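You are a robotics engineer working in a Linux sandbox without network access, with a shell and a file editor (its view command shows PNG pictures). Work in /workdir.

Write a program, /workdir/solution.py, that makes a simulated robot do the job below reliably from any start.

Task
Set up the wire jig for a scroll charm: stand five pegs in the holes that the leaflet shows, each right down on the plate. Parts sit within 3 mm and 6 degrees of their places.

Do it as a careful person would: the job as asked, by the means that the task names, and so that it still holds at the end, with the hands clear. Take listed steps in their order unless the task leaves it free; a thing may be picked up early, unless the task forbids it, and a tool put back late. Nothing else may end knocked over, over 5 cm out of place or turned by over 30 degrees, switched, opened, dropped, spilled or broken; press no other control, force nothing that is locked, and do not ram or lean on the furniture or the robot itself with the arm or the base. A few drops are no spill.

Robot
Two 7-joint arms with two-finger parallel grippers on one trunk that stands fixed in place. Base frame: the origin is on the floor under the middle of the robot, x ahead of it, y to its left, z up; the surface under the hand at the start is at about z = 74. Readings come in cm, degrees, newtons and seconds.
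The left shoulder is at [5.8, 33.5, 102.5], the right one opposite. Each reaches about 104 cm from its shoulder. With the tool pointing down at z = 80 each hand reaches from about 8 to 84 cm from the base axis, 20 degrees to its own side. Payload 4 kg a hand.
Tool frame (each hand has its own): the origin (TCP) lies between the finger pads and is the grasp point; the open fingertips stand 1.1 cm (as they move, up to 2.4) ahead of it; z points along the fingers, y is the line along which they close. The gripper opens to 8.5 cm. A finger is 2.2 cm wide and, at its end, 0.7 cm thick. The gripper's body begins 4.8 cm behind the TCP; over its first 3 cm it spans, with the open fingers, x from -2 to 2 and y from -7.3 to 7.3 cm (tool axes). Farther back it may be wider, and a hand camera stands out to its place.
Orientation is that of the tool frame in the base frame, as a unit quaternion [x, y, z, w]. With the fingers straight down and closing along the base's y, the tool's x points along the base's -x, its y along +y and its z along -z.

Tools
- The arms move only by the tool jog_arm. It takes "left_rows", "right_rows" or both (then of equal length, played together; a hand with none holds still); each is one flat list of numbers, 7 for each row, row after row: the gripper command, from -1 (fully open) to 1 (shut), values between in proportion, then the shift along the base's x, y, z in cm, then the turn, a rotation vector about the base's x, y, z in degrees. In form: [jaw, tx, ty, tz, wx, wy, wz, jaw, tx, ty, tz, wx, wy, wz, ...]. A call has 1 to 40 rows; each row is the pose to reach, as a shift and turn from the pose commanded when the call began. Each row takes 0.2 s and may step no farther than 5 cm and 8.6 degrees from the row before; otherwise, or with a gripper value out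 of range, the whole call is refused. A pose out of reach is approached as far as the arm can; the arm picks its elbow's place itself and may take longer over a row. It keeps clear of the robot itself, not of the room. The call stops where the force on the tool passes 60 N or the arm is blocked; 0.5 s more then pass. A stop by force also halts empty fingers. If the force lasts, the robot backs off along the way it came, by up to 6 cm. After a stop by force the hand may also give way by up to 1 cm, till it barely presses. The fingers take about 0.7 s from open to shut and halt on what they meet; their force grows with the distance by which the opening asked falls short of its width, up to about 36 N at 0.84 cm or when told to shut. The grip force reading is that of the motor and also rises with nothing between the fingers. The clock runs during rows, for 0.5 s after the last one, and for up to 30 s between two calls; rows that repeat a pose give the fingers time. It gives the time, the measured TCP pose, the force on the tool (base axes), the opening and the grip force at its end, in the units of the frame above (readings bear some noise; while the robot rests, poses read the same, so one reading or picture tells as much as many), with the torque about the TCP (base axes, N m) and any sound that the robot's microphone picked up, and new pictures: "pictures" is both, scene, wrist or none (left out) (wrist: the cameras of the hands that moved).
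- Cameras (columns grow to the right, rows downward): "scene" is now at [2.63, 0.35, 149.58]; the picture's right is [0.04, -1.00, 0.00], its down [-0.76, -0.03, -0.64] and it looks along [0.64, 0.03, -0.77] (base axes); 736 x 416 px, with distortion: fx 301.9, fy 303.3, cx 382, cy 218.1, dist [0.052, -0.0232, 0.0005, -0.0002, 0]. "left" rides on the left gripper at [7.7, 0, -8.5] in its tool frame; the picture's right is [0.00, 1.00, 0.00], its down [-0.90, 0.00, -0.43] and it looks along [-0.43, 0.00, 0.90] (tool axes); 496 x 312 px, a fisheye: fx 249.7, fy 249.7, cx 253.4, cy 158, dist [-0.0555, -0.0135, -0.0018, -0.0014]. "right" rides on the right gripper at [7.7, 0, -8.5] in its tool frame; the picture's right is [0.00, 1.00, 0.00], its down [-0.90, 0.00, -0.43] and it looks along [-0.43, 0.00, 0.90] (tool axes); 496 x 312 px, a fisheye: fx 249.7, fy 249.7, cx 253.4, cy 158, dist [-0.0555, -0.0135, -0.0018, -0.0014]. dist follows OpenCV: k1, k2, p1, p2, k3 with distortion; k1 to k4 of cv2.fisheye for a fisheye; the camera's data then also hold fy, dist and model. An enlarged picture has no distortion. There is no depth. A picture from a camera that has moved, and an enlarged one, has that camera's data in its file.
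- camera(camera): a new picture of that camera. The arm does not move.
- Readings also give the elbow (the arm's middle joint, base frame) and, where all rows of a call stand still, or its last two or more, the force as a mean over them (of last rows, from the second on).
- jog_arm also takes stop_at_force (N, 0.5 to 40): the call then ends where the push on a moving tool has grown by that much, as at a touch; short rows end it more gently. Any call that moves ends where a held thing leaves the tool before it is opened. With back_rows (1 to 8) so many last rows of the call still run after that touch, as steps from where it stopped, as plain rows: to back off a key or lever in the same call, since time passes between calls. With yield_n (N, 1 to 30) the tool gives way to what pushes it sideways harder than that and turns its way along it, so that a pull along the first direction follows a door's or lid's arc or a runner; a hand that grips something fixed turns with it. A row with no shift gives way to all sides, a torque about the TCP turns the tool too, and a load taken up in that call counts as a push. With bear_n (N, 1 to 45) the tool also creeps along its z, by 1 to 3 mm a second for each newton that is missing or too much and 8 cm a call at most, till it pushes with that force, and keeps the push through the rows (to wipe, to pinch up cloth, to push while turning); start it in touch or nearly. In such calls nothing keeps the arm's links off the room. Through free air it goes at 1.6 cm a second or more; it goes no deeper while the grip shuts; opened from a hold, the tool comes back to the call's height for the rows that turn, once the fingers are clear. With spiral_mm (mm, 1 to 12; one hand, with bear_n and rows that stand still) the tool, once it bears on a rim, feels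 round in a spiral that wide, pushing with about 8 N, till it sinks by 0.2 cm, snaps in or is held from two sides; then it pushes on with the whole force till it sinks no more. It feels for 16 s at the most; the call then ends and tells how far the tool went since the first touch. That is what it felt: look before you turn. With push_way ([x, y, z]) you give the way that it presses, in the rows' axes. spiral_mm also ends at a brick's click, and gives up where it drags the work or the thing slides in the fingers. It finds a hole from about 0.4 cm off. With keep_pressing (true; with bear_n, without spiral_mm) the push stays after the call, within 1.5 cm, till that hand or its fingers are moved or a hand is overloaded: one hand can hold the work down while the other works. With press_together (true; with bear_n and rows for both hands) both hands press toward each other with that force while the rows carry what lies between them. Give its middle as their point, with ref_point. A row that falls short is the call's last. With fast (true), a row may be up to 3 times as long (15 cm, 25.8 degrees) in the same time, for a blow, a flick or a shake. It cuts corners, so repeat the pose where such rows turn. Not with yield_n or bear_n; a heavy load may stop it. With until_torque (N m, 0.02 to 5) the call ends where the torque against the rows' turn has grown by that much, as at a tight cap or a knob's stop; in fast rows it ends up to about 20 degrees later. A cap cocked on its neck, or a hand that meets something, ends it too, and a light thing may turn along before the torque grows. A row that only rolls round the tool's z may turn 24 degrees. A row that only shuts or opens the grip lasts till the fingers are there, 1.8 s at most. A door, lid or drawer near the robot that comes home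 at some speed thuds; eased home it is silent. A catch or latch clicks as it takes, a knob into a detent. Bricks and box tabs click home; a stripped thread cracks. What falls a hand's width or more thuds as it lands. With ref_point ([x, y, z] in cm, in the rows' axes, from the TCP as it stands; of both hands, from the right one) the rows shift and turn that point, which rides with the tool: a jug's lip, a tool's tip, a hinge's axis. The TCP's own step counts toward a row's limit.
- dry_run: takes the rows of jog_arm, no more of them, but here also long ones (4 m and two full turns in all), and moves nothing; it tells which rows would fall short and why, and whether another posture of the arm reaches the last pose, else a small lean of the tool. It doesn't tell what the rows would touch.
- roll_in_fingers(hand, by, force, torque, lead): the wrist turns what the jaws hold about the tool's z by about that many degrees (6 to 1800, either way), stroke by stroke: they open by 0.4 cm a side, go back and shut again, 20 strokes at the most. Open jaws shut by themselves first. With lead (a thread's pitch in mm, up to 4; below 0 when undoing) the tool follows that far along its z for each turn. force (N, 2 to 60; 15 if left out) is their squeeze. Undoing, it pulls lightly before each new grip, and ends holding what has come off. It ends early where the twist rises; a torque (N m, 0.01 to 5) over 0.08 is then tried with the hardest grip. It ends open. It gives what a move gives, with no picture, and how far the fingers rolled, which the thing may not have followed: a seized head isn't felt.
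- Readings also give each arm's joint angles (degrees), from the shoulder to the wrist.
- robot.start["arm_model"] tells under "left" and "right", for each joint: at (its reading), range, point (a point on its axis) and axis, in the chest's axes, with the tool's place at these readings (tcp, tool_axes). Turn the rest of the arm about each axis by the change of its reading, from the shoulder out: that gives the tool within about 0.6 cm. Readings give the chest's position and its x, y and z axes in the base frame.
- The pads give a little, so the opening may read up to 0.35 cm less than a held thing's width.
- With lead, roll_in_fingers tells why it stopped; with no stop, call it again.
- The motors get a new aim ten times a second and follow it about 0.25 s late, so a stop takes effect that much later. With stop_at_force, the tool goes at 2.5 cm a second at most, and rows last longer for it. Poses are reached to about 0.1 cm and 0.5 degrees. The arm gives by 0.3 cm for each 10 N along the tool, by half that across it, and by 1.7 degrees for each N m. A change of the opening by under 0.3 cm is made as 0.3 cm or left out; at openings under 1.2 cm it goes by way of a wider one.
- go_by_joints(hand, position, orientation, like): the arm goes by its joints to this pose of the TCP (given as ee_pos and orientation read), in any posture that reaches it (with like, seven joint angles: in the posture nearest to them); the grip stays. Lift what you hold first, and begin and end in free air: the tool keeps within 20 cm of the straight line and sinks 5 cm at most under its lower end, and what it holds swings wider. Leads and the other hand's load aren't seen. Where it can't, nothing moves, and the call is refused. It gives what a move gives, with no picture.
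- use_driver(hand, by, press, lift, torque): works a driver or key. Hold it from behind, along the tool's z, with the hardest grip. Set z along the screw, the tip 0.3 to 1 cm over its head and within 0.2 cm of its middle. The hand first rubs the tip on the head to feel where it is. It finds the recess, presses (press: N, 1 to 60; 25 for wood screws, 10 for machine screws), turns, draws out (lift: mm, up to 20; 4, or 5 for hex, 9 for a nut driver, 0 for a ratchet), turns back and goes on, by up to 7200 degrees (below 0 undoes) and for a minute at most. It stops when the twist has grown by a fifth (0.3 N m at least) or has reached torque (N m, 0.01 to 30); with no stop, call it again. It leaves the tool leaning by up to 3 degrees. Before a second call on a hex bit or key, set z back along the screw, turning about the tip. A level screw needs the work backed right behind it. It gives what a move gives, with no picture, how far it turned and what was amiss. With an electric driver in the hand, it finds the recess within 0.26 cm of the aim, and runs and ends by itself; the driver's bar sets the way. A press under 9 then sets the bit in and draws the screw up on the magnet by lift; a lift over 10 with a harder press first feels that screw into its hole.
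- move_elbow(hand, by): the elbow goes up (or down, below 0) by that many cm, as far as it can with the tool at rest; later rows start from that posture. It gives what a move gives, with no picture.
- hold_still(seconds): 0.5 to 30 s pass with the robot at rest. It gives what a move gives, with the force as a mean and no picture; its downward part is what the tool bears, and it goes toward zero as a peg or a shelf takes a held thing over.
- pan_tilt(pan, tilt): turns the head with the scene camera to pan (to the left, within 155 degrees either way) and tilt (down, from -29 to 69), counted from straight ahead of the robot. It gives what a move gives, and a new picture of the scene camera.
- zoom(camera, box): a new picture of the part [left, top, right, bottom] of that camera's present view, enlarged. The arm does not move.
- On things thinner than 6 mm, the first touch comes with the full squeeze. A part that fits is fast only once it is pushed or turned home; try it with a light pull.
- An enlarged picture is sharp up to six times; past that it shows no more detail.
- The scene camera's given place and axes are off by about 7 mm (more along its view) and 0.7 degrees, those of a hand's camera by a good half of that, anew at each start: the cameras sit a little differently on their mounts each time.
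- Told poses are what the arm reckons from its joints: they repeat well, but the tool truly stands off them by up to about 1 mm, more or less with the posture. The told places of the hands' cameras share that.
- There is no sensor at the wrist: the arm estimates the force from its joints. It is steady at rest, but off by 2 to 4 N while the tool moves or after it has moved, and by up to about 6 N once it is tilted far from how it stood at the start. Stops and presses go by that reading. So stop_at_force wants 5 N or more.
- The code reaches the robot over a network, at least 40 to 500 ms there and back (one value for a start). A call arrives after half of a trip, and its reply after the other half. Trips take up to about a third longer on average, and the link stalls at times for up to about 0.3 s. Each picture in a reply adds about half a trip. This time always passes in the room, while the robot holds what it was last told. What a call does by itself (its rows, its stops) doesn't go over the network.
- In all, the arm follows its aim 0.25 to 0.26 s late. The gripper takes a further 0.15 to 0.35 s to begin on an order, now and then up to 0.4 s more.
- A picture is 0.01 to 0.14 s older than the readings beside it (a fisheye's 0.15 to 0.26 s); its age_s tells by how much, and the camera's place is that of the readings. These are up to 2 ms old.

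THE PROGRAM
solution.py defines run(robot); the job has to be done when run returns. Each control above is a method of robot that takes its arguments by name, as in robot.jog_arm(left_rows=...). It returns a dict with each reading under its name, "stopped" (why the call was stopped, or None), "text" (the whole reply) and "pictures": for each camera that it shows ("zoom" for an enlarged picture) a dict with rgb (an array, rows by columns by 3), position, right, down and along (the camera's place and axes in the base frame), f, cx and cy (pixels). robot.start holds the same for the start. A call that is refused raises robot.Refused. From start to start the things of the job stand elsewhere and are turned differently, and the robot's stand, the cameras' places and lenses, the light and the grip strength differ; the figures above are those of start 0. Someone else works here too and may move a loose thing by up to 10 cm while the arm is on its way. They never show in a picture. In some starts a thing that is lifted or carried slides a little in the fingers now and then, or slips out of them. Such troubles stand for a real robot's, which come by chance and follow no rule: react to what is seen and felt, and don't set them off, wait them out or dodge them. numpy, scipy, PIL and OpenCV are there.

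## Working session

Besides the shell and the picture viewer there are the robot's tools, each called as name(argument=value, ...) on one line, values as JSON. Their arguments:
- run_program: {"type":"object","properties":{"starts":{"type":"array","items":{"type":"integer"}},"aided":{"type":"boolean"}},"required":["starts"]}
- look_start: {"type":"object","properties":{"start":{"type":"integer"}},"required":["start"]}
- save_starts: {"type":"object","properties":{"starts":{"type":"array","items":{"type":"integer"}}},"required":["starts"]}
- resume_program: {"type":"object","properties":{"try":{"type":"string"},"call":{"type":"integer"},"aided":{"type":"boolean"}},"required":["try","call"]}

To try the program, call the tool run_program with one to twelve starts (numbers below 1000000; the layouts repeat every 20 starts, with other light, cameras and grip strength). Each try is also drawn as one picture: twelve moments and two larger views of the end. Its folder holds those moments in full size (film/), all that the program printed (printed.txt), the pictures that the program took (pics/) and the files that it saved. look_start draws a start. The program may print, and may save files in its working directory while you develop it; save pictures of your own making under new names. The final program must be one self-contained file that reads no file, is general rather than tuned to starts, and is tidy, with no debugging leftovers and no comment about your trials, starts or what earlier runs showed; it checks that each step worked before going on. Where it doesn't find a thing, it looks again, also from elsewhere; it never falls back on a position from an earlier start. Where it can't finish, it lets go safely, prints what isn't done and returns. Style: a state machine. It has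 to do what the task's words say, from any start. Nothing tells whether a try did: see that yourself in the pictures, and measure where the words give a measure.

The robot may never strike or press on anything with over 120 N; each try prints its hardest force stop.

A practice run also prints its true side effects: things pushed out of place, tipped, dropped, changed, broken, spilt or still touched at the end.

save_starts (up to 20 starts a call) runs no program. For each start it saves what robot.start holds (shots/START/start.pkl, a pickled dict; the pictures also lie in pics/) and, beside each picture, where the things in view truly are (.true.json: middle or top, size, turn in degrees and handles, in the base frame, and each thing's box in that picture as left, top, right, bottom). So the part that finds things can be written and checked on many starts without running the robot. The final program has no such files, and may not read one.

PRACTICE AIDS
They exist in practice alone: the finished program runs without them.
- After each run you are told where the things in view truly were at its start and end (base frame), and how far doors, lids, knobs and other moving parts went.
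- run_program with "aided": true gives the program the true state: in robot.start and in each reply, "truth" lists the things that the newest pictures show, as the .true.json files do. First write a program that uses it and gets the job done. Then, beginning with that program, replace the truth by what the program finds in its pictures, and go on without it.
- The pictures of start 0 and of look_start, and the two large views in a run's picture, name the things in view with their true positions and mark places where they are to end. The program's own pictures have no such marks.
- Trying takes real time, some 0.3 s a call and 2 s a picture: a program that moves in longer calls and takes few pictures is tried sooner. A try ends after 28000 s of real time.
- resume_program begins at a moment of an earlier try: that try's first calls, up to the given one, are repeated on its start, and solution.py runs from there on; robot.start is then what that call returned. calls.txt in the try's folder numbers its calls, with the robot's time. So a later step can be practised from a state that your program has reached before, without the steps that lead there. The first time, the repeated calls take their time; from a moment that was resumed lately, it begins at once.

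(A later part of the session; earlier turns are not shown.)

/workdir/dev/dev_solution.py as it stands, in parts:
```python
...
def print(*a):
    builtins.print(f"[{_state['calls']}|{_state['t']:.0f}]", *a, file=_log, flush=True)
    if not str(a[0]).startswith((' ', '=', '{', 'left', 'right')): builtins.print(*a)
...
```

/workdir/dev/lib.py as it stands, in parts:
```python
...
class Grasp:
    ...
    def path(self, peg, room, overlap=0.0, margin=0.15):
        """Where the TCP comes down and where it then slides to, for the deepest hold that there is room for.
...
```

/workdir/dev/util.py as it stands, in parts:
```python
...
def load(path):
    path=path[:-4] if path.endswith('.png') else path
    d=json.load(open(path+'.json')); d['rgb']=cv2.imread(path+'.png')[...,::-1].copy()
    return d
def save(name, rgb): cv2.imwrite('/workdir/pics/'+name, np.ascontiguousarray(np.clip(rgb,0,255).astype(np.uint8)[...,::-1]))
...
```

View /workdir/runs/023_start100/film.png

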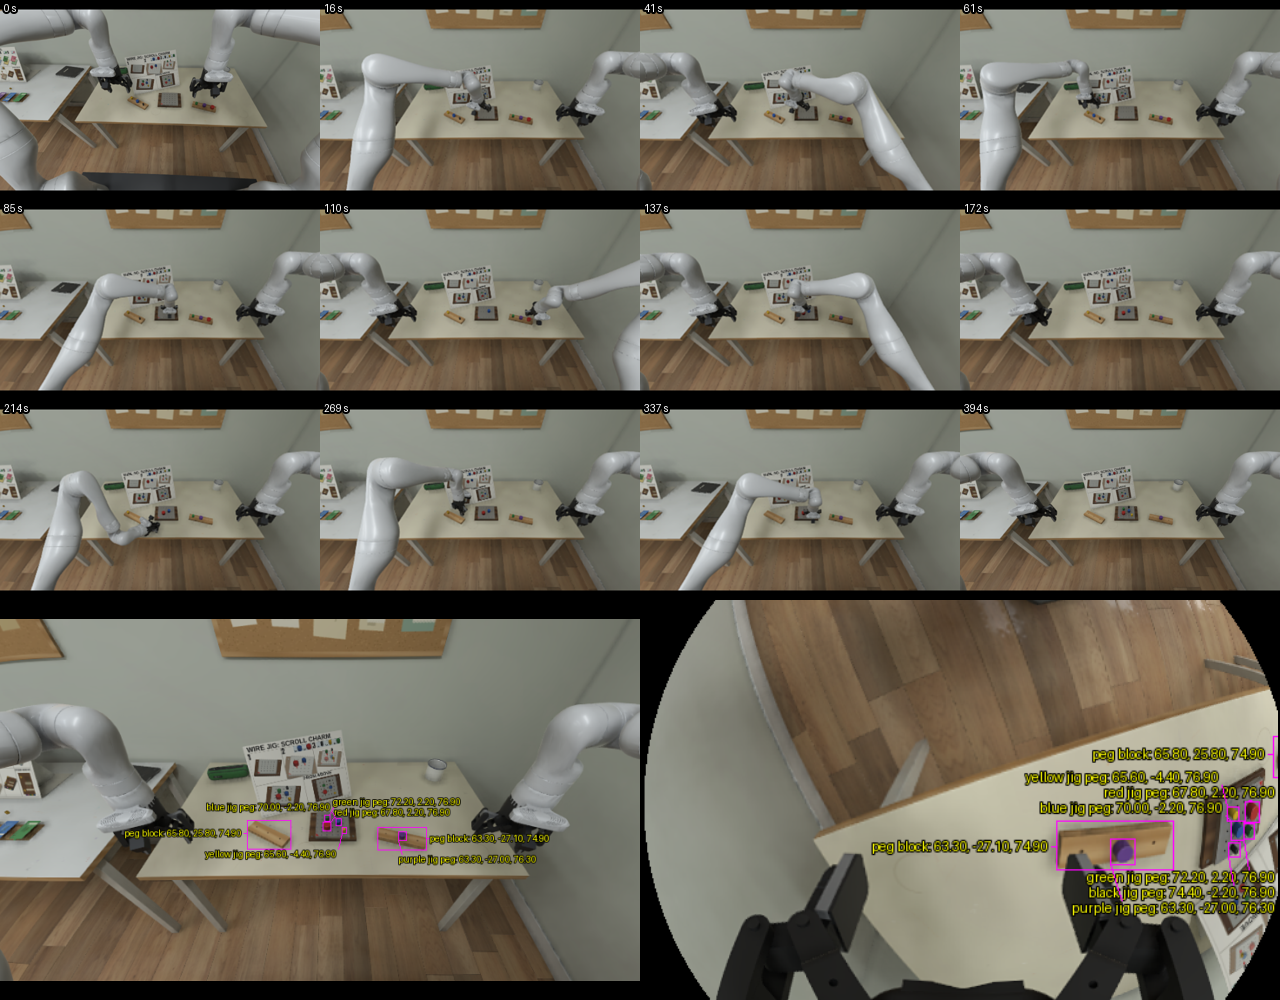

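run_program(starts=[310,331,352,373,394,415,436,457,478,499])

```text
start 310: the program ran to its end; ended at 263 s after 185 calls; force stops 0; side effects: none; picture: runs/024_start310/film.png
truly, at the start (base frame, cm): red jig peg middle [62.1, -20.6, 76.3], turned -62.0 degrees; blue jig peg middle [69.9, 25.8, 76.3], turned -72.0 degrees; green jig peg middle [56.5, -10.0, 76.3], turned -62.0 degrees; yellow jig peg middle [68.0, 31.5, 76.3], turned -72.0 degrees; black jig peg middle [71.7, 20.1, 76.3], turned -72.0 degrees; purple jig peg middle [59.3, -15.3, 76.3], turned -62.0 degrees; peg block middle [59.3, -15.3, 74.9], turned -62.0 degrees; peg block middle [69.9, 25.8, 74.9], turned -72.0 degrees
truly, at the end (base frame, cm): red jig peg middle [67.8, 2.2, 76.9], turned -63.0 degrees; blue jig peg middle [70.0, -2.2, 76.9], turned -77.0 degrees; green jig peg middle [72.2, 2.2, 76.9], turned -63.0 degrees; yellow jig peg middle [65.6, -4.4, 76.9], turned -58.0 degrees; black jig peg middle [74.4, -2.2, 76.9], turned -72.0 degrees; purple jig peg middle [59.2, -15.3, 76.3], turned -63.0 degrees; peg block middle [59.2, -15.3, 74.9], turned -63.0 degrees; peg block middle [69.9, 25.6, 74.9], turned -72.0 degrees
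All five pegs stand in their holes.

start 331: the program ran to its end; ended at 307 s after 197 calls; force stops 0; side effects: none; picture: runs/024_start331/film.png
truly, at the start (base frame, cm): red jig peg middle [63.5, -27.9, 76.3], turned -102.0 degrees; blue jig peg middle [70.1, 20.8, 76.3], turned -92.0 degrees; green jig peg middle [65.9, -16.1, 76.3], turned -102.0 degrees; yellow jig peg middle [70.2, 26.8, 76.3], turned -92.0 degrees; black jig peg middle [69.9, 14.8, 76.3], turned -92.0 degrees; purple jig peg middle [64.7, -22.0, 76.3], turned -102.0 degrees; peg block middle [64.7, -22.0, 74.9], turned -102.0 degrees
truly, at the end (base frame, cm): red jig peg middle [67.8, 2.2, 76.9], turned -100.0 degrees; blue jig peg middle [70.0, -2.2, 76.9], turned -92.0 degrees; green jig peg middle [72.2, 2.2, 76.9], turned -102.0 degrees; yellow jig peg middle [65.6, -4.4, 76.9], turned -93.0 degrees; black jig peg middle [74.4, -2.2, 76.9], turned -92.0 degrees; purple jig peg middle [64.7, -21.9, 76.3], turned -102.0 degrees; peg block middle [64.7, -22.0, 74.9], turned -102.0 degrees; peg block middle [70.0, 20.8, 74.9], turned -92.0 degrees
All five pegs stand in their holes.

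start 352: the program ran to its end; ended at 329 s after 211 calls; force stops 0; side effects: none; picture: runs/024_start352/film.png
truly, at the start (base frame, cm): red jig peg middle [62.9, -27.8, 76.3], turned -120.0 degrees; blue jig peg middle [68.1, 26.9, 76.3], turned -68.0 degrees; green jig peg middle [69.0, -17.5, 76.3], turned -120.0 degrees; yellow jig peg middle [65.8, 32.4, 76.3], turned -68.0 degrees; black jig peg middle [70.4, 21.3, 76.3], turned -68.0 degrees; purple jig peg middle [66.0, -22.6, 76.3], turned -120.0 degrees; peg block middle [66.0, -22.6, 74.9], turned -120.0 degrees; peg block middle [68.1, 26.9, 74.9], turned -68.0 degrees
truly, at the end (base frame, cm): red jig peg middle [67.8, 2.2, 76.9], turned -121.0 degrees; blue jig peg middle [70.0, -2.3, 76.9], turned -135.0 degrees; green jig peg middle [72.2, 2.2, 76.9], turned -120.0 degrees; yellow jig peg middle [65.6, -4.4, 76.9], turned -68.0 degrees; black jig peg middle [74.4, -2.2, 76.9], turned -68.0 degrees; purple jig peg middle [65.9, -22.7, 76.3], turned -120.0 degrees; peg block middle [68.1, 26.9, 74.9], turned -68.0 degrees; peg block middle [65.9, -22.7, 74.9], turned -120.0 degrees
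All five pegs stand in their holes.

start 373: the program ran to its end; ended at 276 s after 194 calls; force stops 0; side effects: none; picture: runs/024_start373/film.png
truly, at the start (base frame, cm): red jig peg middle [61.3, -32.6, 76.3], turned -83.0 degrees; blue jig peg middle [60.7, 23.7, 76.3], turned -80.0 degrees; green jig peg middle [59.9, -20.6, 76.3], turned -83.0 degrees; yellow jig peg middle [59.6, 29.6, 76.3], turned -80.0 degrees; black jig peg middle [61.8, 17.8, 76.3], turned -80.0 degrees; peg block middle [60.7, 23.7, 74.9], turned -80.0 degrees; purple jig peg middle [60.6, -26.6, 76.3], turned -83.0 degrees; peg block middle [60.6, -26.6, 74.9], turned -83.0 degrees
truly, at the end (base frame, cm): red jig peg middle [67.8, 2.2, 76.9], turned -83.0 degrees; blue jig peg middle [70.0, -2.2, 76.9], turned -81.0 degrees; green jig peg middle [72.2, 2.2, 76.9], turned -83.0 degrees; yellow jig peg middle [65.6, -4.4, 76.9], turned -80.0 degrees; black jig peg middle [74.4, -2.2, 76.9], turned -80.0 degrees; purple jig peg middle [60.6, -26.5, 76.3], turned -83.0 degrees; peg block middle [60.6, -26.5, 74.9], turned -83.0 degrees; peg block middle [60.7, 23.5, 74.9], turned -80.0 degrees
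All five pegs stand in their holes.

start 394: the program ran to its end; ended at 239 s after 190 calls; force stops 0; side effects: none; picture: runs/024_start394/film.png
truly, at the start (base frame, cm): red jig peg middle [62.8, -31.1, 76.3], turned -111.0 degrees; blue jig peg middle [58.8, 22.7, 76.3], turned -122.0 degrees; green jig peg middle [67.1, -19.9, 76.3], turned -111.0 degrees; yellow jig peg middle [62.0, 27.8, 76.3], turned -122.0 degrees; black jig peg middle [55.6, 17.6, 76.3], turned -122.0 degrees; purple jig peg middle [65.0, -25.5, 76.3], turned -111.0 degrees; peg block middle [65.0, -25.5, 74.9], turned -111.0 degrees; peg block middle [58.8, 22.7, 74.9], turned -122.0 degrees
truly, at the end (base frame, cm): red jig peg middle [67.8, 2.2, 76.9], turned -111.0 degrees; blue jig peg middle [70.0, -2.2, 76.9], turned -122.0 degrees; green jig peg middle [72.2, 2.2, 76.9], turned -111.0 degrees; yellow jig peg middle [65.6, -4.4, 76.9], turned -122.0 degrees; black jig peg middle [74.4, -2.2, 76.9], turned -122.0 degrees; peg block middle [58.8, 22.7, 74.9], turned -122.0 degrees; purple jig peg middle [65.0, -25.4, 76.3], turned -111.0 degrees; peg block middle [65.0, -25.4, 74.9], turned -111.0 degrees
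All five pegs stand in their holes.

start 415: the program ran to its end; ended at 237 s after 190 calls; force stops 0; side effects: none; picture: runs/024_start415/film.png
truly, at the start (base frame, cm): red jig peg middle [67.0, -27.5, 76.3], turned -82.0 degrees; blue jig peg middle [67.2, 28.7, 76.3], turned -78.0 degrees; green jig peg middle [65.3, -15.7, 76.3], turned -82.0 degrees; yellow jig peg middle [65.9, 34.5, 76.3], turned -78.0 degrees; black jig peg middle [68.4, 22.8, 76.3], turned -78.0 degrees; purple jig peg middle [66.1, -21.6, 76.3], turned -82.0 degrees; peg block middle [66.1, -21.6, 74.9], turned -82.0 degrees; peg block middle [67.2, 28.7, 74.9], turned -78.0 degrees
truly, at the end (base frame, cm): red jig peg middle [67.8, 2.2, 76.9], turned -82.0 degrees; blue jig peg middle [70.0, -2.2, 76.9], turned -78.0 degrees; green jig peg middle [72.2, 2.2, 76.9], turned -81.0 degrees; yellow jig peg middle [65.6, -4.4, 76.9], turned -78.0 degrees; black jig peg middle [74.4, -2.2, 76.9], turned -78.0 degrees; peg block middle [67.1, 28.8, 74.9], turned -78.0 degrees; purple jig peg middle [66.1, -21.6, 76.3], turned -82.0 degrees; peg block middle [66.1, -21.6, 74.9], turned -82.0 degrees
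All five pegs stand in their holes.

start 436: the program ran to its end; ended at 268 s after 202 calls; force stops 0; side effects: none; picture: runs/024_start436/film.png
truly, at the start (base frame, cm): red jig peg middle [68.9, -24.7, 76.3], turned -53.0 degrees; blue jig peg middle [73.2, 23.8, 76.3], turned -97.0 degrees; green jig peg middle [61.8, -15.1, 76.3], turned -53.0 degrees; yellow jig peg middle [73.9, 29.8, 76.3], turned -97.0 degrees; black jig peg middle [72.4, 17.9, 76.3], turned -97.0 degrees; purple jig peg middle [65.3, -19.9, 76.3], turned -53.0 degrees; peg block middle [65.3, -19.9, 74.9], turned -53.0 degrees
truly, at the end (base frame, cm): red jig peg middle [67.8, 2.2, 76.9], turned -53.0 degrees; blue jig peg middle [70.0, -2.2, 76.9], turned -98.0 degrees; green jig peg middle [72.2, 2.2, 76.9], turned -54.0 degrees; yellow jig peg middle [65.6, -4.4, 76.9], turned -97.0 degrees; black jig peg middle [74.4, -2.2, 76.9], turned -97.0 degrees; purple jig peg middle [65.3, -20.0, 76.3], turned -53.0 degrees; peg block middle [65.4, -20.0, 74.9], turned -54.0 degrees; peg block middle [73.2, 23.6, 74.9], turned -97.0 degrees
All five pegs stand in their holes.

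start 457: the program ran to its end; ended at 257 s after 199 calls; force stops 0; side effects: none; picture: runs/024_start457/film.png
truly, at the start (base frame, cm): red jig peg middle [60.2, -28.0, 76.3], turned -110.0 degrees; blue jig peg middle [66.8, 27.2, 76.3], turned -110.0 degrees; green jig peg middle [64.4, -16.8, 76.3], turned -110.0 degrees; yellow jig peg middle [68.9, 32.9, 76.3], turned -110.0 degrees; black jig peg middle [64.8, 21.6, 76.3], turned -110.0 degrees; purple jig peg middle [62.3, -22.4, 76.3], turned -110.0 degrees; peg block middle [62.3, -22.4, 74.9], turned -110.0 degrees; peg block middle [66.8, 27.2, 74.9], turned -110.0 degrees
truly, at the end (base frame, cm): red jig peg middle [67.8, 2.2, 76.9], turned -113.0 degrees; blue jig peg middle [70.0, -2.2, 76.9], turned -110.0 degrees; green jig peg middle [72.2, 2.1, 76.9], turned -111.0 degrees; yellow jig peg middle [65.6, -4.4, 76.9], turned -114.0 degrees; black jig peg middle [74.4, -2.3, 76.9], turned -109.0 degrees; purple jig peg middle [62.3, -22.2, 76.3], turned -111.0 degrees; peg block middle [62.3, -22.2, 74.9], turned -111.0 degrees; peg block middle [66.8, 27.2, 74.9], turned -110.0 degrees
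All five pegs stand in their holes.

start 478: the program ran to its end; ended at 273 s after 183 calls; force stops 0; side effects: none; picture: runs/024_start478/film.png
truly, at the start (base frame, cm): red jig peg middle [72.2, -31.1, 76.3], turned -57.0 degrees; blue jig peg middle [70.6, 26.1, 76.3], turned -70.0 degrees; green jig peg middle [65.7, -21.0, 76.3], turned -57.0 degrees; yellow jig peg middle [68.6, 31.7, 76.3], turned -70.0 degrees; black jig peg middle [72.6, 20.4, 76.3], turned -70.0 degrees; purple jig peg middle [68.9, -26.1, 76.3], turned -57.0 degrees; peg block middle [68.9, -26.1, 74.9], turned -57.0 degrees; peg block middle [70.6, 26.1, 74.9], turned -70.0 degrees
truly, at the end (base frame, cm): red jig peg middle [67.8, 2.2, 76.9], turned -57.0 degrees; blue jig peg middle [70.0, -2.2, 76.9], turned -71.0 degrees; green jig peg middle [72.2, 2.2, 76.9], turned -57.0 degrees; yellow jig peg middle [65.6, -4.4, 76.9], turned -70.0 degrees; black jig peg middle [74.4, -2.2, 76.9], turned -70.0 degrees; purple jig peg middle [68.9, -26.1, 76.3], turned -57.0 degrees; peg block middle [68.9, -26.1, 74.9], turned -57.0 degrees; peg block middle [70.5, 26.1, 74.9], turned -70.0 degrees
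All five pegs stand in their holes.

start 499: the program ran to its end; ended at 280 s after 197 calls; force stops 0; side effects: none; picture: runs/024_start499/film.png
truly, at the start (base frame, cm): red jig peg middle [59.8, -22.3, 76.3], turned -85.0 degrees; blue jig peg middle [62.0, 20.3, 76.3], turned -127.0 degrees; green jig peg middle [58.6, -10.4, 76.3], turned -85.0 degrees; yellow jig peg middle [65.7, 25.1, 76.3], turned -127.0 degrees; black jig peg middle [58.4, 15.6, 76.3], turned -127.0 degrees; purple jig peg middle [59.2, -16.4, 76.3], turned -85.0 degrees; peg block middle [59.2, -16.4, 74.9], turned -85.0 degrees; peg block middle [62.0, 20.3, 74.9], turned -127.0 degrees
truly, at the end (base frame, cm): red jig peg middle [67.8, 2.2, 76.9], turned -84.0 degrees; blue jig peg middle [70.0, -2.2, 76.9], turned -128.0 degrees; green jig peg middle [72.2, 2.2, 76.9], turned -84.0 degrees; yellow jig peg middle [65.6, -4.4, 76.9], turned -127.0 degrees; black jig peg middle [74.4, -2.2, 76.9], turned -128.0 degrees; purple jig peg middle [59.2, -16.4, 76.3], turned -84.0 degrees; peg block middle [62.0, 20.3, 74.9], turned -127.0 degrees; peg block middle [59.2, -16.4, 74.9], turned -84.0 degrees
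All five pegs stand in their holes.
```

```bash
cd /workdir/runs; head -c 700 023_start100/calls.txt; echo; ls 023_start100; for d in 023_start* 024_start*; do echo "$d lines $(wc -l < $d/calls.txt) left: $(grep -c -i 'left the tool' $d/calls.txt) stop: $(grep -c -i 'stopped' $d/calls.txt) spiral: $(grep -c spiral $d/calls.txt) pics $(ls $d/pics/*.png | wc -l)"; done
```

```text
1 2.5 s jog_arm
2 5.9 s jog_arm
3 7.2 s pan_tilt
4 7.6 s zoom
5 9.1 s pan_tilt
6 9.7 s zoom
7 10.1 s zoom
8 10.5 s zoom
9 15.8 s jog_arm
10 16.0 s camera
11 16.4 s zoom
12 18.8 s jog_arm
13 19.1 s zoom
14 21.4 s jog_arm
15 21.7 s zoom
16 24.0 s jog_arm
17 24.3 s zoom
18 29.8 s jog_arm
19 35.0 s jog_arm
20 35.4 s camera
21 35.8 s zoom
22 38.1 s jog_arm
23 38.4 s zoom
24 40.7 s jog_arm
25 41.0 s zoom
26 43.3 s jog_arm
27 43.6 s zoom
28 49.2 s jog_arm
29 50.4 s pan_tilt
30 50.9 s zoom
31 51.4 s zoom
32 55.2 s jog_arm
33 55.5 s camera
34 55.9 s zoom
35 57.2 s dry_run
36 59.5 s jog_arm
37 59.7 s zoom
38 61.1 s dry_run
39 63.1 s jog_arm
40 64.4 s jog_arm
41 64.7 s zoom
42 67.2 s jog_arm
43 69.6 s 
calls.txt
film
film.png
pics
printed.txt
solution.py
023_start100 lines 239 left: 0 stop: 0 spiral: 0 pics 89
023_start121 lines 250 left: 0 stop: 0 spiral: 0 pics 95
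023_start142 lines 220 left: 0 stop: 0 spiral: 0 pics 86
023_start163 lines 193 left: 0 stop: 0 spiral: 0 pics 81
023_start184 lines 192 left: 0 stop: 0 spiral: 0 pics 82
023_start205 lines 189 left: 0 stop: 0 spiral: 0 pics 79
023_start226 lines 191 left: 0 stop: 0 spiral: 0 pics 80
023_start247 lines 197 left: 0 stop: 0 spiral: 0 pics 84
023_start268 lines 190 left: 0 stop: 0 spiral: 0 pics 80
023_start289 lines 203 left: 0 stop: 0 spiral: 0 pics 89
024_start310 lines 185 left: 0 stop: 0 spiral: 0 pics 75
024_start331 lines 197 left: 0 stop: 0 spiral: 0 pics 83
024_start352 lines 211 left: 0 stop: 0 spiral: 0 pics 83
024_start373 lines 194 left: 0 stop: 0 spiral: 0 pics 84
024_start394 lines 190 left: 0 stop: 0 spiral: 0 pics 79
024_start415 lines 190 left: 0 stop: 0 spiral: 0 pics 79
024_start436 lines 202 left: 0 stop: 0 spiral: 0 pics 87
024_start457 lines 199 left: 0 stop: 0 spiral: 0 pics 85
024_start478 lines 183 left: 0 stop: 0 spiral: 0 pics 75
024_start499 lines 197 left: 0 stop: 0 spiral: 0 pics 83
```

```bash
cd /workdir/runs; python3 - <<'E'
import glob,json,os
from PIL import Image, ImageDraw
rows=[]
for d in sorted(glob.glob('023_start*')+glob.glob('024_start*')):
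    sc=sorted(glob.glob(d+'/pics/*_scene.json'))[-1]; n0=int(os.path.basename(sc)[:3])
    z=[f for f in sorted(glob.glob(d+'/pics/*_zoom.json')) if int(os.path.basename(f)[:3])>n0 and json.load(open(f))['position'][2]>140][1:]
    print(d,len(z),end='; ')
    if len(z)>5: rows.append((d,z))
W,H=230,110
m=Image.new('RGB',(7*W,len(rows)*H))
for r,(d,z) in enumerate(rows):
    for k,f in enumerate(z[:7]):
        i=Image.open(f[:-4]+'png').convert('RGB').crop((90,90,650,358)).resize((W,H),Image.LANCZOS)
        if k==0: ImageDraw.Draw(i).text((2,2),d,fill=(255,0,0))
        m.paste(i,(k*W,r*H))
m.save('/workdir/pics/m.png')
E
```

```text
023_start100 7; 023_start121 7; 023_start142 6; 023_start163 5; 023_start184 5; 023_start205 5; 023_start226 5; 023_start247 5; 023_start268 5; 023_start289 5; 024_start310 5; 024_start331 5; 024_start352 6; 024_start373 5; 024_start394 5; 024_start415 5; 024_start436 5; 024_start457 5; 024_start478 5; 024_start499 5; 
```

View /workdir/pics/m.png

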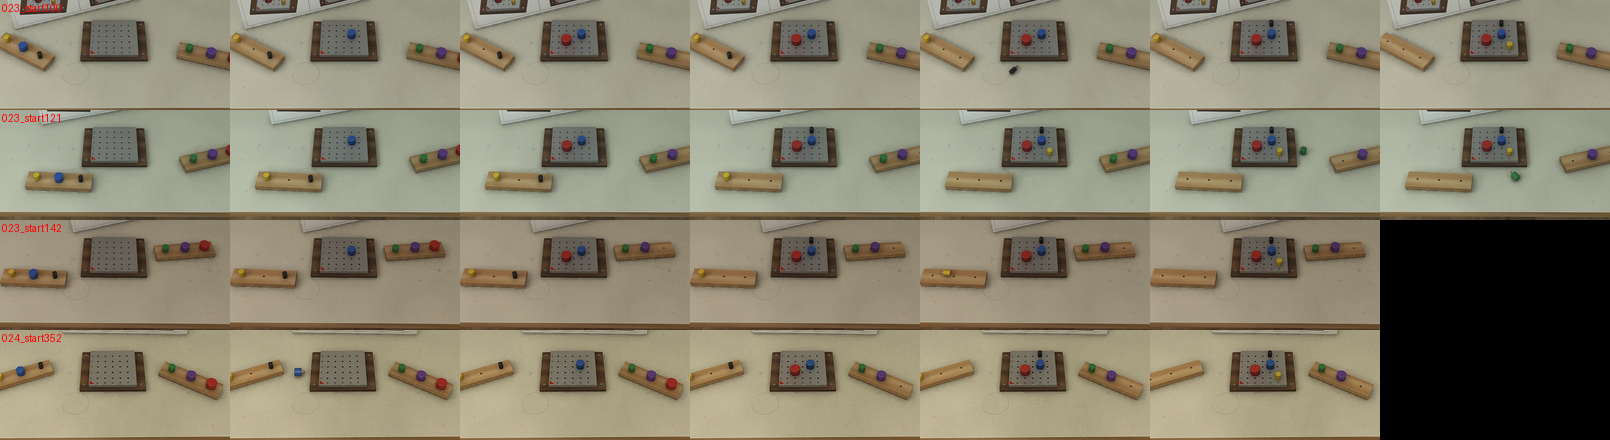

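```bash
cd /workdir/runs; python3 - <<'E'
import glob
from PIL import Image
d='024_start352'
z=sorted(glob.glob(d+'/pics/*_zoom.png'))
import json
head=[f for f in z if json.load(open(f[:-3]+'json'))['position'][2]>140]
a=Image.open(head[2]).convert('RGB'); b=Image.open(z[-1]).convert('RGB').rotate(180)
m=Image.new('RGB',(a.width+b.width,max(a.height,b.height))); m.paste(a,(0,0)); m.paste(b,(a.width,0)); m.save('/workdir/pics/m.png')
E
```

```text
(no output)
```

View /workdir/pics/m.png

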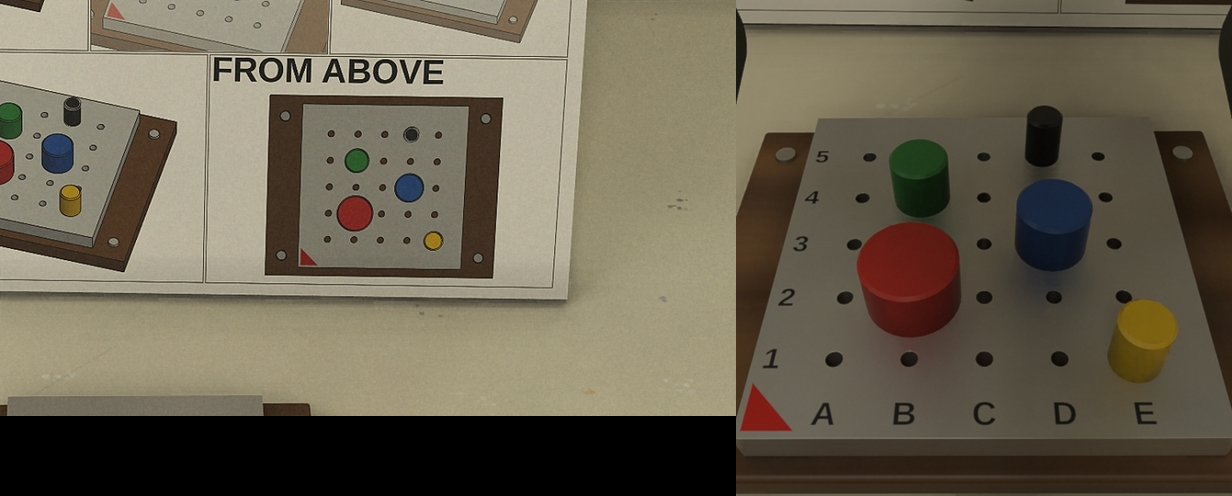

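run_program(starts=[1020,2041,3062,4083,5104,6125,7146,8167,9188,10209,11230,12251])

```text
start 1020: the program ran to its end; ended at 261 s after 194 calls; force stops 0; side effects: none; picture: runs/025_start1020/film.png
truly, at the start (base frame, cm): red jig peg middle [61.6, -32.8, 76.3], turned -107.0 degrees; blue jig peg middle [65.8, 25.7, 76.3], turned -120.0 degrees; green jig peg middle [65.1, -21.3, 76.3], turned -107.0 degrees; yellow jig peg middle [68.8, 30.9, 76.3], turned -120.0 degrees; black jig peg middle [62.8, 20.5, 76.3], turned -120.0 degrees; peg block middle [65.8, 25.7, 74.9], turned -120.0 degrees; purple jig peg middle [63.3, -27.0, 76.3], turned -107.0 degrees; peg block middle [63.3, -27.0, 74.9], turned -107.0 degrees
truly, at the end (base frame, cm): red jig peg middle [67.8, 2.2, 76.9], turned -122.0 degrees; blue jig peg middle [70.0, -2.2, 76.9], turned -119.0 degrees; green jig peg middle [72.2, 2.2, 76.9], turned -107.0 degrees; yellow jig peg middle [65.6, -4.4, 76.9], turned -121.0 degrees; black jig peg middle [74.4, -2.2, 76.9], turned -120.0 degrees; purple jig peg middle [63.3, -27.0, 76.3], turned -107.0 degrees; peg block middle [63.3, -27.0, 74.9], turned -107.0 degrees; peg block middle [65.7, 25.7, 74.9], turned -120.0 degrees
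All five pegs stand in their holes.

start 2041: the program ran to its end; ended at 253 s after 192 calls; force stops 0; side effects: none; picture: runs/025_start2041/film.png
truly, at the start (base frame, cm): red jig peg middle [66.7, -34.2, 76.3], turned -75.0 degrees; blue jig peg middle [56.8, 15.1, 76.3], turned -93.0 degrees; green jig peg middle [63.6, -22.6, 76.3], turned -75.0 degrees; yellow jig peg middle [57.1, 21.1, 76.3], turned -93.0 degrees; black jig peg middle [56.5, 9.1, 76.3], turned -93.0 degrees; peg block middle [56.8, 15.1, 74.9], turned -93.0 degrees; purple jig peg middle [65.2, -28.4, 76.3], turned -75.0 degrees; peg block middle [65.2, -28.4, 74.9], turned -75.0 degrees
truly, at the end (base frame, cm): red jig peg middle [67.8, 2.2, 76.9], turned -74.0 degrees; blue jig peg middle [70.0, -2.2, 76.9], turned -92.0 degrees; green jig peg middle [72.2, 2.2, 76.9], turned -75.0 degrees; yellow jig peg middle [65.6, -4.4, 76.9], turned -93.0 degrees; black jig peg middle [74.4, -2.2, 76.9], turned -93.0 degrees; purple jig peg middle [65.1, -28.4, 76.3], turned -75.0 degrees; peg block middle [65.1, -28.3, 74.9], turned -75.0 degrees; peg block middle [56.8, 15.1, 74.9], turned -93.0 degrees
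All five pegs stand in their holes.

start 3062: the program ran to its end; ended at 295 s after 190 calls; force stops 0; side effects: none; picture: runs/025_start3062/film.png
truly, at the start (base frame, cm): red jig peg middle [72.9, -27.4, 76.3], turned -84.0 degrees; blue jig peg middle [61.5, 22.4, 76.3], turned -92.0 degrees; green jig peg middle [71.6, -15.4, 76.3], turned -84.0 degrees; yellow jig peg middle [61.7, 28.4, 76.3], turned -92.0 degrees; black jig peg middle [61.3, 16.4, 76.3], turned -92.0 degrees; purple jig peg middle [72.3, -21.4, 76.3], turned -84.0 degrees; peg block middle [72.3, -21.4, 74.9], turned -84.0 degrees; peg block middle [61.5, 22.4, 74.9], turned -92.0 degrees
truly, at the end (base frame, cm): red jig peg middle [67.8, 2.2, 76.9], turned -84.0 degrees; blue jig peg middle [70.0, -2.2, 76.9], turned -93.0 degrees; green jig peg middle [72.2, 2.2, 76.9], turned -84.0 degrees; yellow jig peg middle [65.6, -4.4, 76.9], turned -93.0 degrees; black jig peg middle [74.4, -2.2, 76.9], turned -92.0 degrees; peg block middle [61.5, 22.4, 74.9], turned -92.0 degrees; purple jig peg middle [72.3, -21.4, 76.3], turned -84.0 degrees; peg block middle [72.3, -21.3, 74.9], turned -84.0 degrees
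All five pegs stand in their holes.

start 4083: the program ran to its end; ended at 282 s after 189 calls; force stops 0; side effects: none; picture: runs/025_start4083/film.png
truly, at the start (base frame, cm): red jig peg middle [58.6, -26.2, 76.3], turned -81.0 degrees; blue jig peg middle [66.5, 21.8, 76.3], turned -124.0 degrees; green jig peg middle [56.7, -14.4, 76.3], turned -81.0 degrees; yellow jig peg middle [69.9, 26.8, 76.3], turned -124.0 degrees; black jig peg middle [63.2, 16.8, 76.3], turned -124.0 degrees; purple jig peg middle [57.6, -20.3, 76.3], turned -81.0 degrees; peg block middle [66.5, 21.8, 74.9], turned -124.0 degrees; peg block middle [57.6, -20.3, 74.9], turned -81.0 degrees
truly, at the end (base frame, cm): red jig peg middle [67.8, 2.2, 76.9], turned -96.0 degrees; blue jig peg middle [70.0, -2.2, 76.9], turned -124.0 degrees; green jig peg middle [72.2, 2.2, 76.9], turned -81.0 degrees; yellow jig peg middle [65.6, -4.4, 76.9], turned -124.0 degrees; black jig peg middle [74.4, -2.2, 76.9], turned -123.0 degrees; purple jig peg middle [57.7, -20.3, 76.3], turned -81.0 degrees; peg block middle [57.7, -20.3, 74.9], turned -81.0 degrees; peg block middle [66.5, 21.8, 74.9], turned -124.0 degrees
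All five pegs stand in their holes.

start 5104: the program ran to its end; ended at 238 s after 190 calls; force stops 0; side effects: none; picture: runs/025_start5104/film.png
truly, at the start (base frame, cm): red jig peg middle [56.0, -26.4, 76.3], turned -107.0 degrees; blue jig peg middle [58.2, 26.4, 76.3], turned -116.0 degrees; green jig peg middle [59.5, -14.9, 76.3], turned -107.0 degrees; yellow jig peg middle [60.8, 31.8, 76.3], turned -116.0 degrees; black jig peg middle [55.5, 21.0, 76.3], turned -116.0 degrees; purple jig peg middle [57.7, -20.7, 76.3], turned -107.0 degrees; peg block middle [58.2, 26.4, 74.9], turned -116.0 degrees; peg block middle [57.7, -20.7, 74.9], turned -107.0 degrees
truly, at the end (base frame, cm): red jig peg middle [67.8, 2.2, 76.9], turned -107.0 degrees; blue jig peg middle [70.0, -2.2, 76.9], turned -116.0 degrees; green jig peg middle [72.2, 2.2, 76.9], turned -107.0 degrees; yellow jig peg middle [65.6, -4.4, 76.9], turned -116.0 degrees; black jig peg middle [74.4, -2.2, 76.9], turned -116.0 degrees; peg block middle [58.2, 26.2, 74.9], turned -116.0 degrees; purple jig peg middle [57.8, -20.6, 76.3], turned -107.0 degrees; peg block middle [57.8, -20.6, 74.9], turned -107.0 degrees
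All five pegs stand in their holes.

start 6125: the program ran to its end; ended at 252 s after 195 calls; force stops 0; side effects: none; picture: runs/025_start6125/film.png
truly, at the start (base frame, cm): red jig peg middle [72.3, -32.3, 76.3], turned -53.0 degrees; blue jig peg middle [58.4, 19.1, 76.3], turned -96.0 degrees; green jig peg middle [65.1, -22.7, 76.3], turned -53.0 degrees; yellow jig peg middle [59.1, 25.1, 76.3], turned -96.0 degrees; black jig peg middle [57.7, 13.2, 76.3], turned -96.0 degrees; peg block middle [58.4, 19.1, 74.9], turned -96.0 degrees; purple jig peg middle [68.7, -27.5, 76.3], turned -53.0 degrees; peg block middle [68.7, -27.5, 74.9], turned -53.0 degrees
truly, at the end (base frame, cm): red jig peg middle [67.8, 2.2, 76.9], turned -53.0 degrees; blue jig peg middle [70.0, -2.2, 76.9], turned -99.0 degrees; green jig peg middle [72.2, 2.2, 76.9], turned -54.0 degrees; yellow jig peg middle [65.6, -4.4, 76.9], turned -98.0 degrees; black jig peg middle [74.4, -2.2, 76.9], turned -98.0 degrees; peg block middle [58.4, 19.1, 74.9], turned -96.0 degrees; purple jig peg middle [68.7, -27.5, 76.3], turned -53.0 degrees; peg block middle [68.7, -27.5, 74.9], turned -53.0 degrees
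All five pegs stand in their holes.

start 7146: the program ran to its end; ended at 260 s after 188 calls; force stops 0; side effects: none; picture: runs/025_start7146/film.png
truly, at the start (base frame, cm): red jig peg middle [70.0, -27.2, 76.3], turned -100.0 degrees; blue jig peg middle [60.2, 25.5, 76.3], turned -82.0 degrees; green jig peg middle [72.0, -15.4, 76.3], turned -100.0 degrees; yellow jig peg middle [59.4, 31.4, 76.3], turned -82.0 degrees; black jig peg middle [61.0, 19.5, 76.3], turned -82.0 degrees; peg block middle [60.2, 25.5, 74.9], turned -82.0 degrees
truly, at the end (base frame, cm): red jig peg middle [67.8, 2.2, 76.9], turned -100.0 degrees; blue jig peg middle [70.0, -2.2, 76.9], turned -82.0 degrees; green jig peg middle [72.2, 2.2, 76.9], turned -99.0 degrees; yellow jig peg middle [65.6, -4.4, 76.9], turned -82.0 degrees; black jig peg middle [74.4, -2.3, 76.9], turned -81.0 degrees; peg block middle [60.2, 25.5, 74.9], turned -82.0 degrees; purple jig peg middle [71.0, -21.3, 76.3], turned -99.0 degrees; peg block middle [71.0, -21.3, 74.9], turned -99.0 degrees
All five pegs stand in their holes.

start 8167: the program ran to its end; ended at 276 s after 184 calls; force stops 0; side effects: none; picture: runs/025_start8167/film.png
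truly, at the start (base frame, cm): red jig peg middle [64.4, -28.9, 76.3], turned -53.0 degrees; blue jig peg middle [66.6, 26.3, 76.3], turned -109.0 degrees; green jig peg middle [57.3, -19.3, 76.3], turned -53.0 degrees; yellow jig peg middle [68.5, 32.0, 76.3], turned -109.0 degrees; black jig peg middle [64.7, 20.6, 76.3], turned -109.0 degrees; purple jig peg middle [60.9, -24.1, 76.3], turned -53.0 degrees; peg block middle [60.9, -24.1, 74.9], turned -53.0 degrees; peg block middle [66.6, 26.3, 74.9], turned -109.0 degrees
truly, at the end (base frame, cm): red jig peg middle [67.8, 2.2, 76.9], turned -53.0 degrees; blue jig peg middle [70.0, -2.3, 76.9], turned -109.0 degrees; green jig peg middle [72.2, 2.2, 76.9], turned -53.0 degrees; yellow jig peg middle [65.6, -4.4, 76.9], turned -112.0 degrees; black jig peg middle [74.4, -2.3, 76.9], turned -108.0 degrees; purple jig peg middle [60.9, -24.0, 76.3], turned -53.0 degrees; peg block middle [60.9, -24.0, 74.9], turned -53.0 degrees; peg block middle [66.4, 26.3, 74.9], turned -109.0 degrees
All five pegs stand in their holes.

start 9188: the program ran to its end; ended at 441 s after 274 calls; force stops 0; side effects: none; picture: runs/025_start9188/film.png
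truly, at the start (base frame, cm): red jig peg middle [71.3, -30.9, 76.3], turned -87.0 degrees; blue jig peg middle [66.2, 28.2, 76.3], turned -120.0 degrees; green jig peg middle [70.5, -18.9, 76.3], turned -87.0 degrees; yellow jig peg middle [69.2, 33.4, 76.3], turned -120.0 degrees; black jig peg middle [63.2, 23.0, 76.3], turned -120.0 degrees; peg block middle [66.2, 28.2, 74.9], turned -120.0 degrees; purple jig peg middle [70.9, -24.9, 76.3], turned -87.0 degrees; peg block middle [70.9, -24.9, 74.9], turned -87.0 degrees
truly, at the end (base frame, cm): red jig peg middle [67.8, 2.2, 76.9], turned -83.0 degrees; blue jig peg middle [70.0, -2.2, 76.9], turned -110.0 degrees; green jig peg middle [72.2, 2.2, 76.9], turned -86.0 degrees; yellow jig peg middle [65.6, -4.4, 76.9], turned -120.0 degrees; black jig peg middle [74.4, -2.3, 76.9], turned 8.0 degrees; peg block middle [66.2, 28.3, 74.9], turned -120.0 degrees; purple jig peg middle [70.9, -25.0, 76.3], turned -87.0 degrees; peg block middle [70.9, -25.0, 74.9], turned -87.0 degrees
All five pegs stand in their holes.

start 10209: the program ran to its end; ended at 291 s after 187 calls; force stops 0; side effects: none; picture: runs/025_start10209/film.png
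truly, at the start (base frame, cm): red jig peg middle [58.4, -23.4, 76.3], turned -87.0 degrees; blue jig peg middle [62.8, 21.1, 76.3], turned -57.0 degrees; green jig peg middle [57.8, -11.4, 76.3], turned -87.0 degrees; yellow jig peg middle [59.5, 26.1, 76.3], turned -57.0 degrees; black jig peg middle [66.1, 16.0, 76.3], turned -57.0 degrees; peg block middle [62.8, 21.1, 74.9], turned -57.0 degrees; purple jig peg middle [58.1, -17.4, 76.3], turned -87.0 degrees; peg block middle [58.1, -17.4, 74.9], turned -87.0 degrees
truly, at the end (base frame, cm): red jig peg middle [67.8, 2.2, 76.9], turned -87.0 degrees; blue jig peg middle [70.0, -2.2, 76.9], turned -57.0 degrees; green jig peg middle [72.2, 2.2, 76.9], turned -86.0 degrees; yellow jig peg middle [65.6, -4.4, 76.9], turned -57.0 degrees; black jig peg middle [74.4, -2.2, 76.9], turned -57.0 degrees; purple jig peg middle [58.1, -17.4, 76.3], turned -87.0 degrees; peg block middle [62.8, 21.1, 74.9], turned -57.0 degrees; peg block middle [58.1, -17.4, 74.9], turned -87.0 degrees
All five pegs stand in their holes.

start 11230: the program ran to its end; ended at 290 s after 184 calls; force stops 0; side effects: none; picture: runs/025_start11230/film.png
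truly, at the start (base frame, cm): red jig peg middle [62.1, -20.6, 76.3], turned -62.0 degrees; blue jig peg middle [69.9, 25.8, 76.3], turned -72.0 degrees; green jig peg middle [56.5, -9.9, 76.3], turned -62.0 degrees; yellow jig peg middle [68.0, 31.5, 76.3], turned -72.0 degrees; black jig peg middle [71.7, 20.1, 76.3], turned -72.0 degrees; purple jig peg middle [59.3, -15.3, 76.3], turned -62.0 degrees; peg block middle [59.3, -15.3, 74.9], turned -62.0 degrees; peg block middle [69.9, 25.8, 74.9], turned -72.0 degrees
truly, at the end (base frame, cm): red jig peg middle [67.8, 2.2, 76.9], turned -63.0 degrees; blue jig peg middle [70.0, -2.2, 76.9], turned -72.0 degrees; green jig peg middle [72.2, 2.2, 76.9], turned -62.0 degrees; yellow jig peg middle [65.6, -4.4, 76.9], turned -72.0 degrees; black jig peg middle [74.4, -2.2, 76.9], turned -72.0 degrees; purple jig peg middle [59.3, -15.3, 76.3], turned -63.0 degrees; peg block middle [59.3, -15.3, 74.9], turned -63.0 degrees; peg block middle [69.9, 25.8, 74.9], turned -72.0 degrees
All five pegs stand in their holes.

start 12251: the program ran to its end; ended at 325 s after 194 calls; force stops 0; side effects: none; picture: runs/025_start12251/film.png
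truly, at the start (base frame, cm): red jig peg middle [63.5, -27.9, 76.3], turned -102.0 degrees; blue jig peg middle [70.1, 20.8, 76.3], turned -92.0 degrees; green jig peg middle [65.9, -16.1, 76.3], turned -102.0 degrees; yellow jig peg middle [70.2, 26.8, 76.3], turned -92.0 degrees; black jig peg middle [69.9, 14.8, 76.3], turned -92.0 degrees; peg block middle [70.1, 20.8, 74.9], turned -92.0 degrees; purple jig peg middle [64.7, -22.0, 76.3], turned -102.0 degrees; peg block middle [64.7, -22.0, 74.9], turned -102.0 degrees
truly, at the end (base frame, cm): red jig peg middle [67.8, 2.2, 76.9], turned -101.0 degrees; blue jig peg middle [70.0, -2.2, 76.9], turned -92.0 degrees; green jig peg middle [72.2, 2.2, 76.9], turned -101.0 degrees; yellow jig peg middle [65.6, -4.4, 76.9], turned -92.0 degrees; black jig peg middle [74.4, -2.2, 76.9], turned -92.0 degrees; purple jig peg middle [64.7, -22.2, 76.3], turned -102.0 degrees; peg block middle [64.7, -22.2, 74.9], turned -102.0 degrees; peg block middle [70.1, 20.7, 74.9], turned -92.0 degrees
All five pegs stand in their holes.
```

```bash
cd /workdir/runs; python3 - <<'E'
import glob,json,os
from PIL import Image, ImageDraw
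rows=[]
for d in sorted(glob.glob('025_start*')):
    sc=sorted(glob.glob(d+'/pics/*_scene.json'))[-1]; n0=int(os.path.basename(sc)[:3])
    z=[f for f in sorted(glob.glob(d+'/pics/*_zoom.json')) if int(os.path.basename(f)[:3])>n0 and json.load(open(f))['position'][2]>140][1:]
    print(d,len(z),end='; ')
    if len(z)>5: rows+= [(d,f) for f in z]
W,H=380,182
m=Image.new('RGB',(4*W,((len(rows)+3)//4)*H))
for k,(d,f) in enumerate(rows):
    i=Image.open(f[:-4]+'png').convert('RGB').crop((60,70,680,367)).resize((W,H),Image.LANCZOS)
    ImageDraw.Draw(i).text((2,2),d+' '+os.path.basename(f)[:3],fill=(255,0,0))
    m.paste(i,((k%4)*W,(k//4)*H))
m.save('/workdir/pics/m.png')
E
cmp /workdir/solution.py /workdir/dev/clean_solution.py && cmp /workdir/solution.py 025_start9188/solution.py && echo same; grep -n "#" /workdir/solution.py | cut -c1-150
```

```text
025_start1020 5; 025_start10209 5; 025_start11230 5; 025_start12251 5; 025_start2041 5; 025_start3062 5; 025_start4083 5; 025_start5104 5; 025_start6125 5; 025_start7146 5; 025_start8167 5; 025_start9188 8; same
205:HIGH = 83.3  # At this height of the TCP, the hand and a held peg pass over all pegs.
206:POSTURE = [-57, 20, -57, 101, 18, 69, 155]  # A parked arm, elbow up and out, with room in every joint.
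252:    field = 45  # An overview reaches so many cm to each side.
408:# The kit's pegs: diameter in cm and hue in degrees.
415:# How far, in cm, the rounds of a fit search for edges.
956:LEAN = 25.0  # The lean of the tool at which it best holds an upright peg.
1066:VIEWS = (((-30, 15), (0, 0)), ((25, 15), (-10, -5)), ((-5, -5), (35, 15)))  # Yaw and lean of two views of a peg.
1185:    # States
```

View /workdir/pics/m.png

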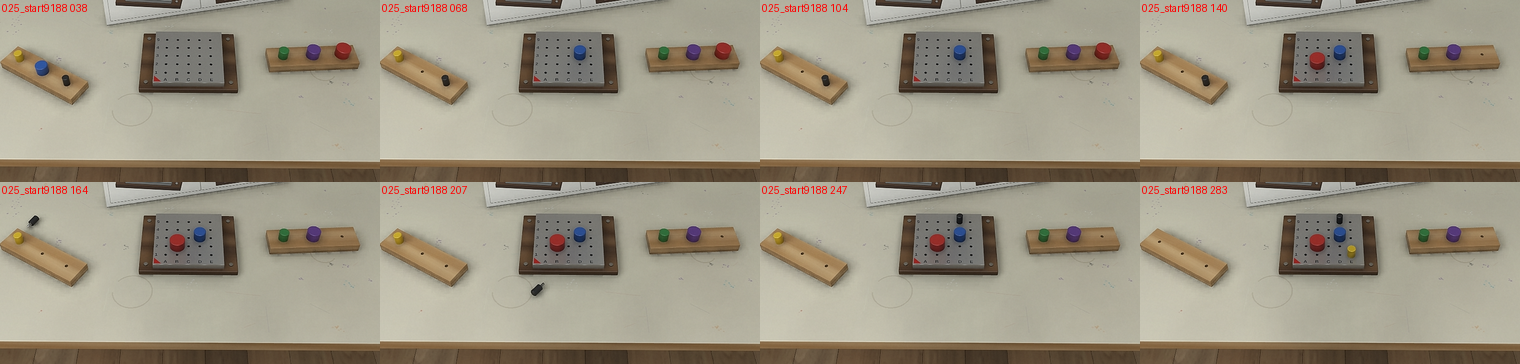

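```bash
cd /workdir/runs/025_start9188; python3 - <<'E'
import glob,os
from PIL import Image, ImageDraw
fs=[f for f in sorted(glob.glob('pics/*.png')) if 54<=int(os.path.basename(f)[:3])<=103]
W=220
m=Image.new('RGB',(7*W,((len(fs)+6)//7)*W))
for k,f in enumerate(fs):
    i=Image.open(f).convert('RGB'); i.thumbnail((W,W)); ImageDraw.Draw(i).text((2,2),os.path.basename(f),fill=(255,0,0)); m.paste(i,((k%7)*W,(k//7)*W))
m.save('/workdir/pics/m.png')
E
```

```text
(no output)
```

View /workdir/pics/m.png

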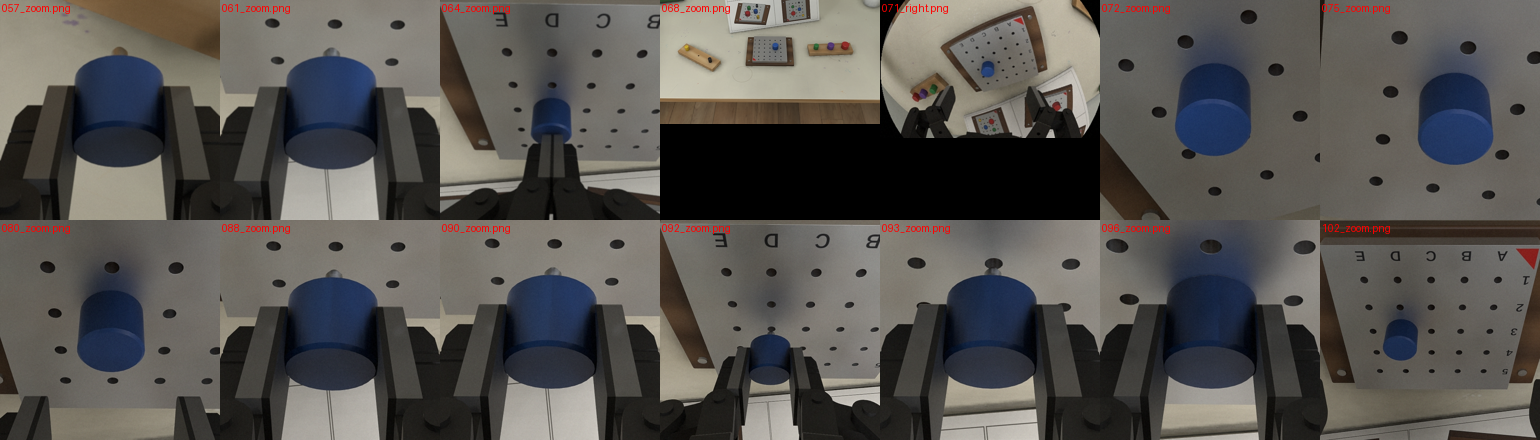

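```bash
cd /workdir/runs; python3 - <<'E'
import glob,json,os
from PIL import Image, ImageDraw
cases=[('023_start100',3),('023_start121',5),('023_start142',4),('024_start352',1),('025_start9188',4)]
W=200
m=Image.new('RGB',(7*W,len(cases)*W))
for r,(d,k) in enumerate(cases):
    num=lambda f:int(os.path.basename(f)[:3])
    sc=sorted(glob.glob(d+'/pics/*_scene.json'))[-1]
    allz=sorted(glob.glob(d+'/pics/*_zoom.json'))
    z=[f for f in allz if num(f)>num(sc) and json.load(open(f))['position'][2]>140][1:]
    i0=allz.index(z[k])
    for c,f in enumerate(allz[i0-4:i0+3]):
        i=Image.open(f[:-4]+'png').convert('RGB'); i.thumbnail((W,W)); ImageDraw.Draw(i).text((2,2),d[4:]+' '+os.path.basename(f)[:3],fill=(255,0,0)); m.paste(i,(c*W,r*W))
m.save('/workdir/pics/m.png')
E
```

```text
(no output)
```

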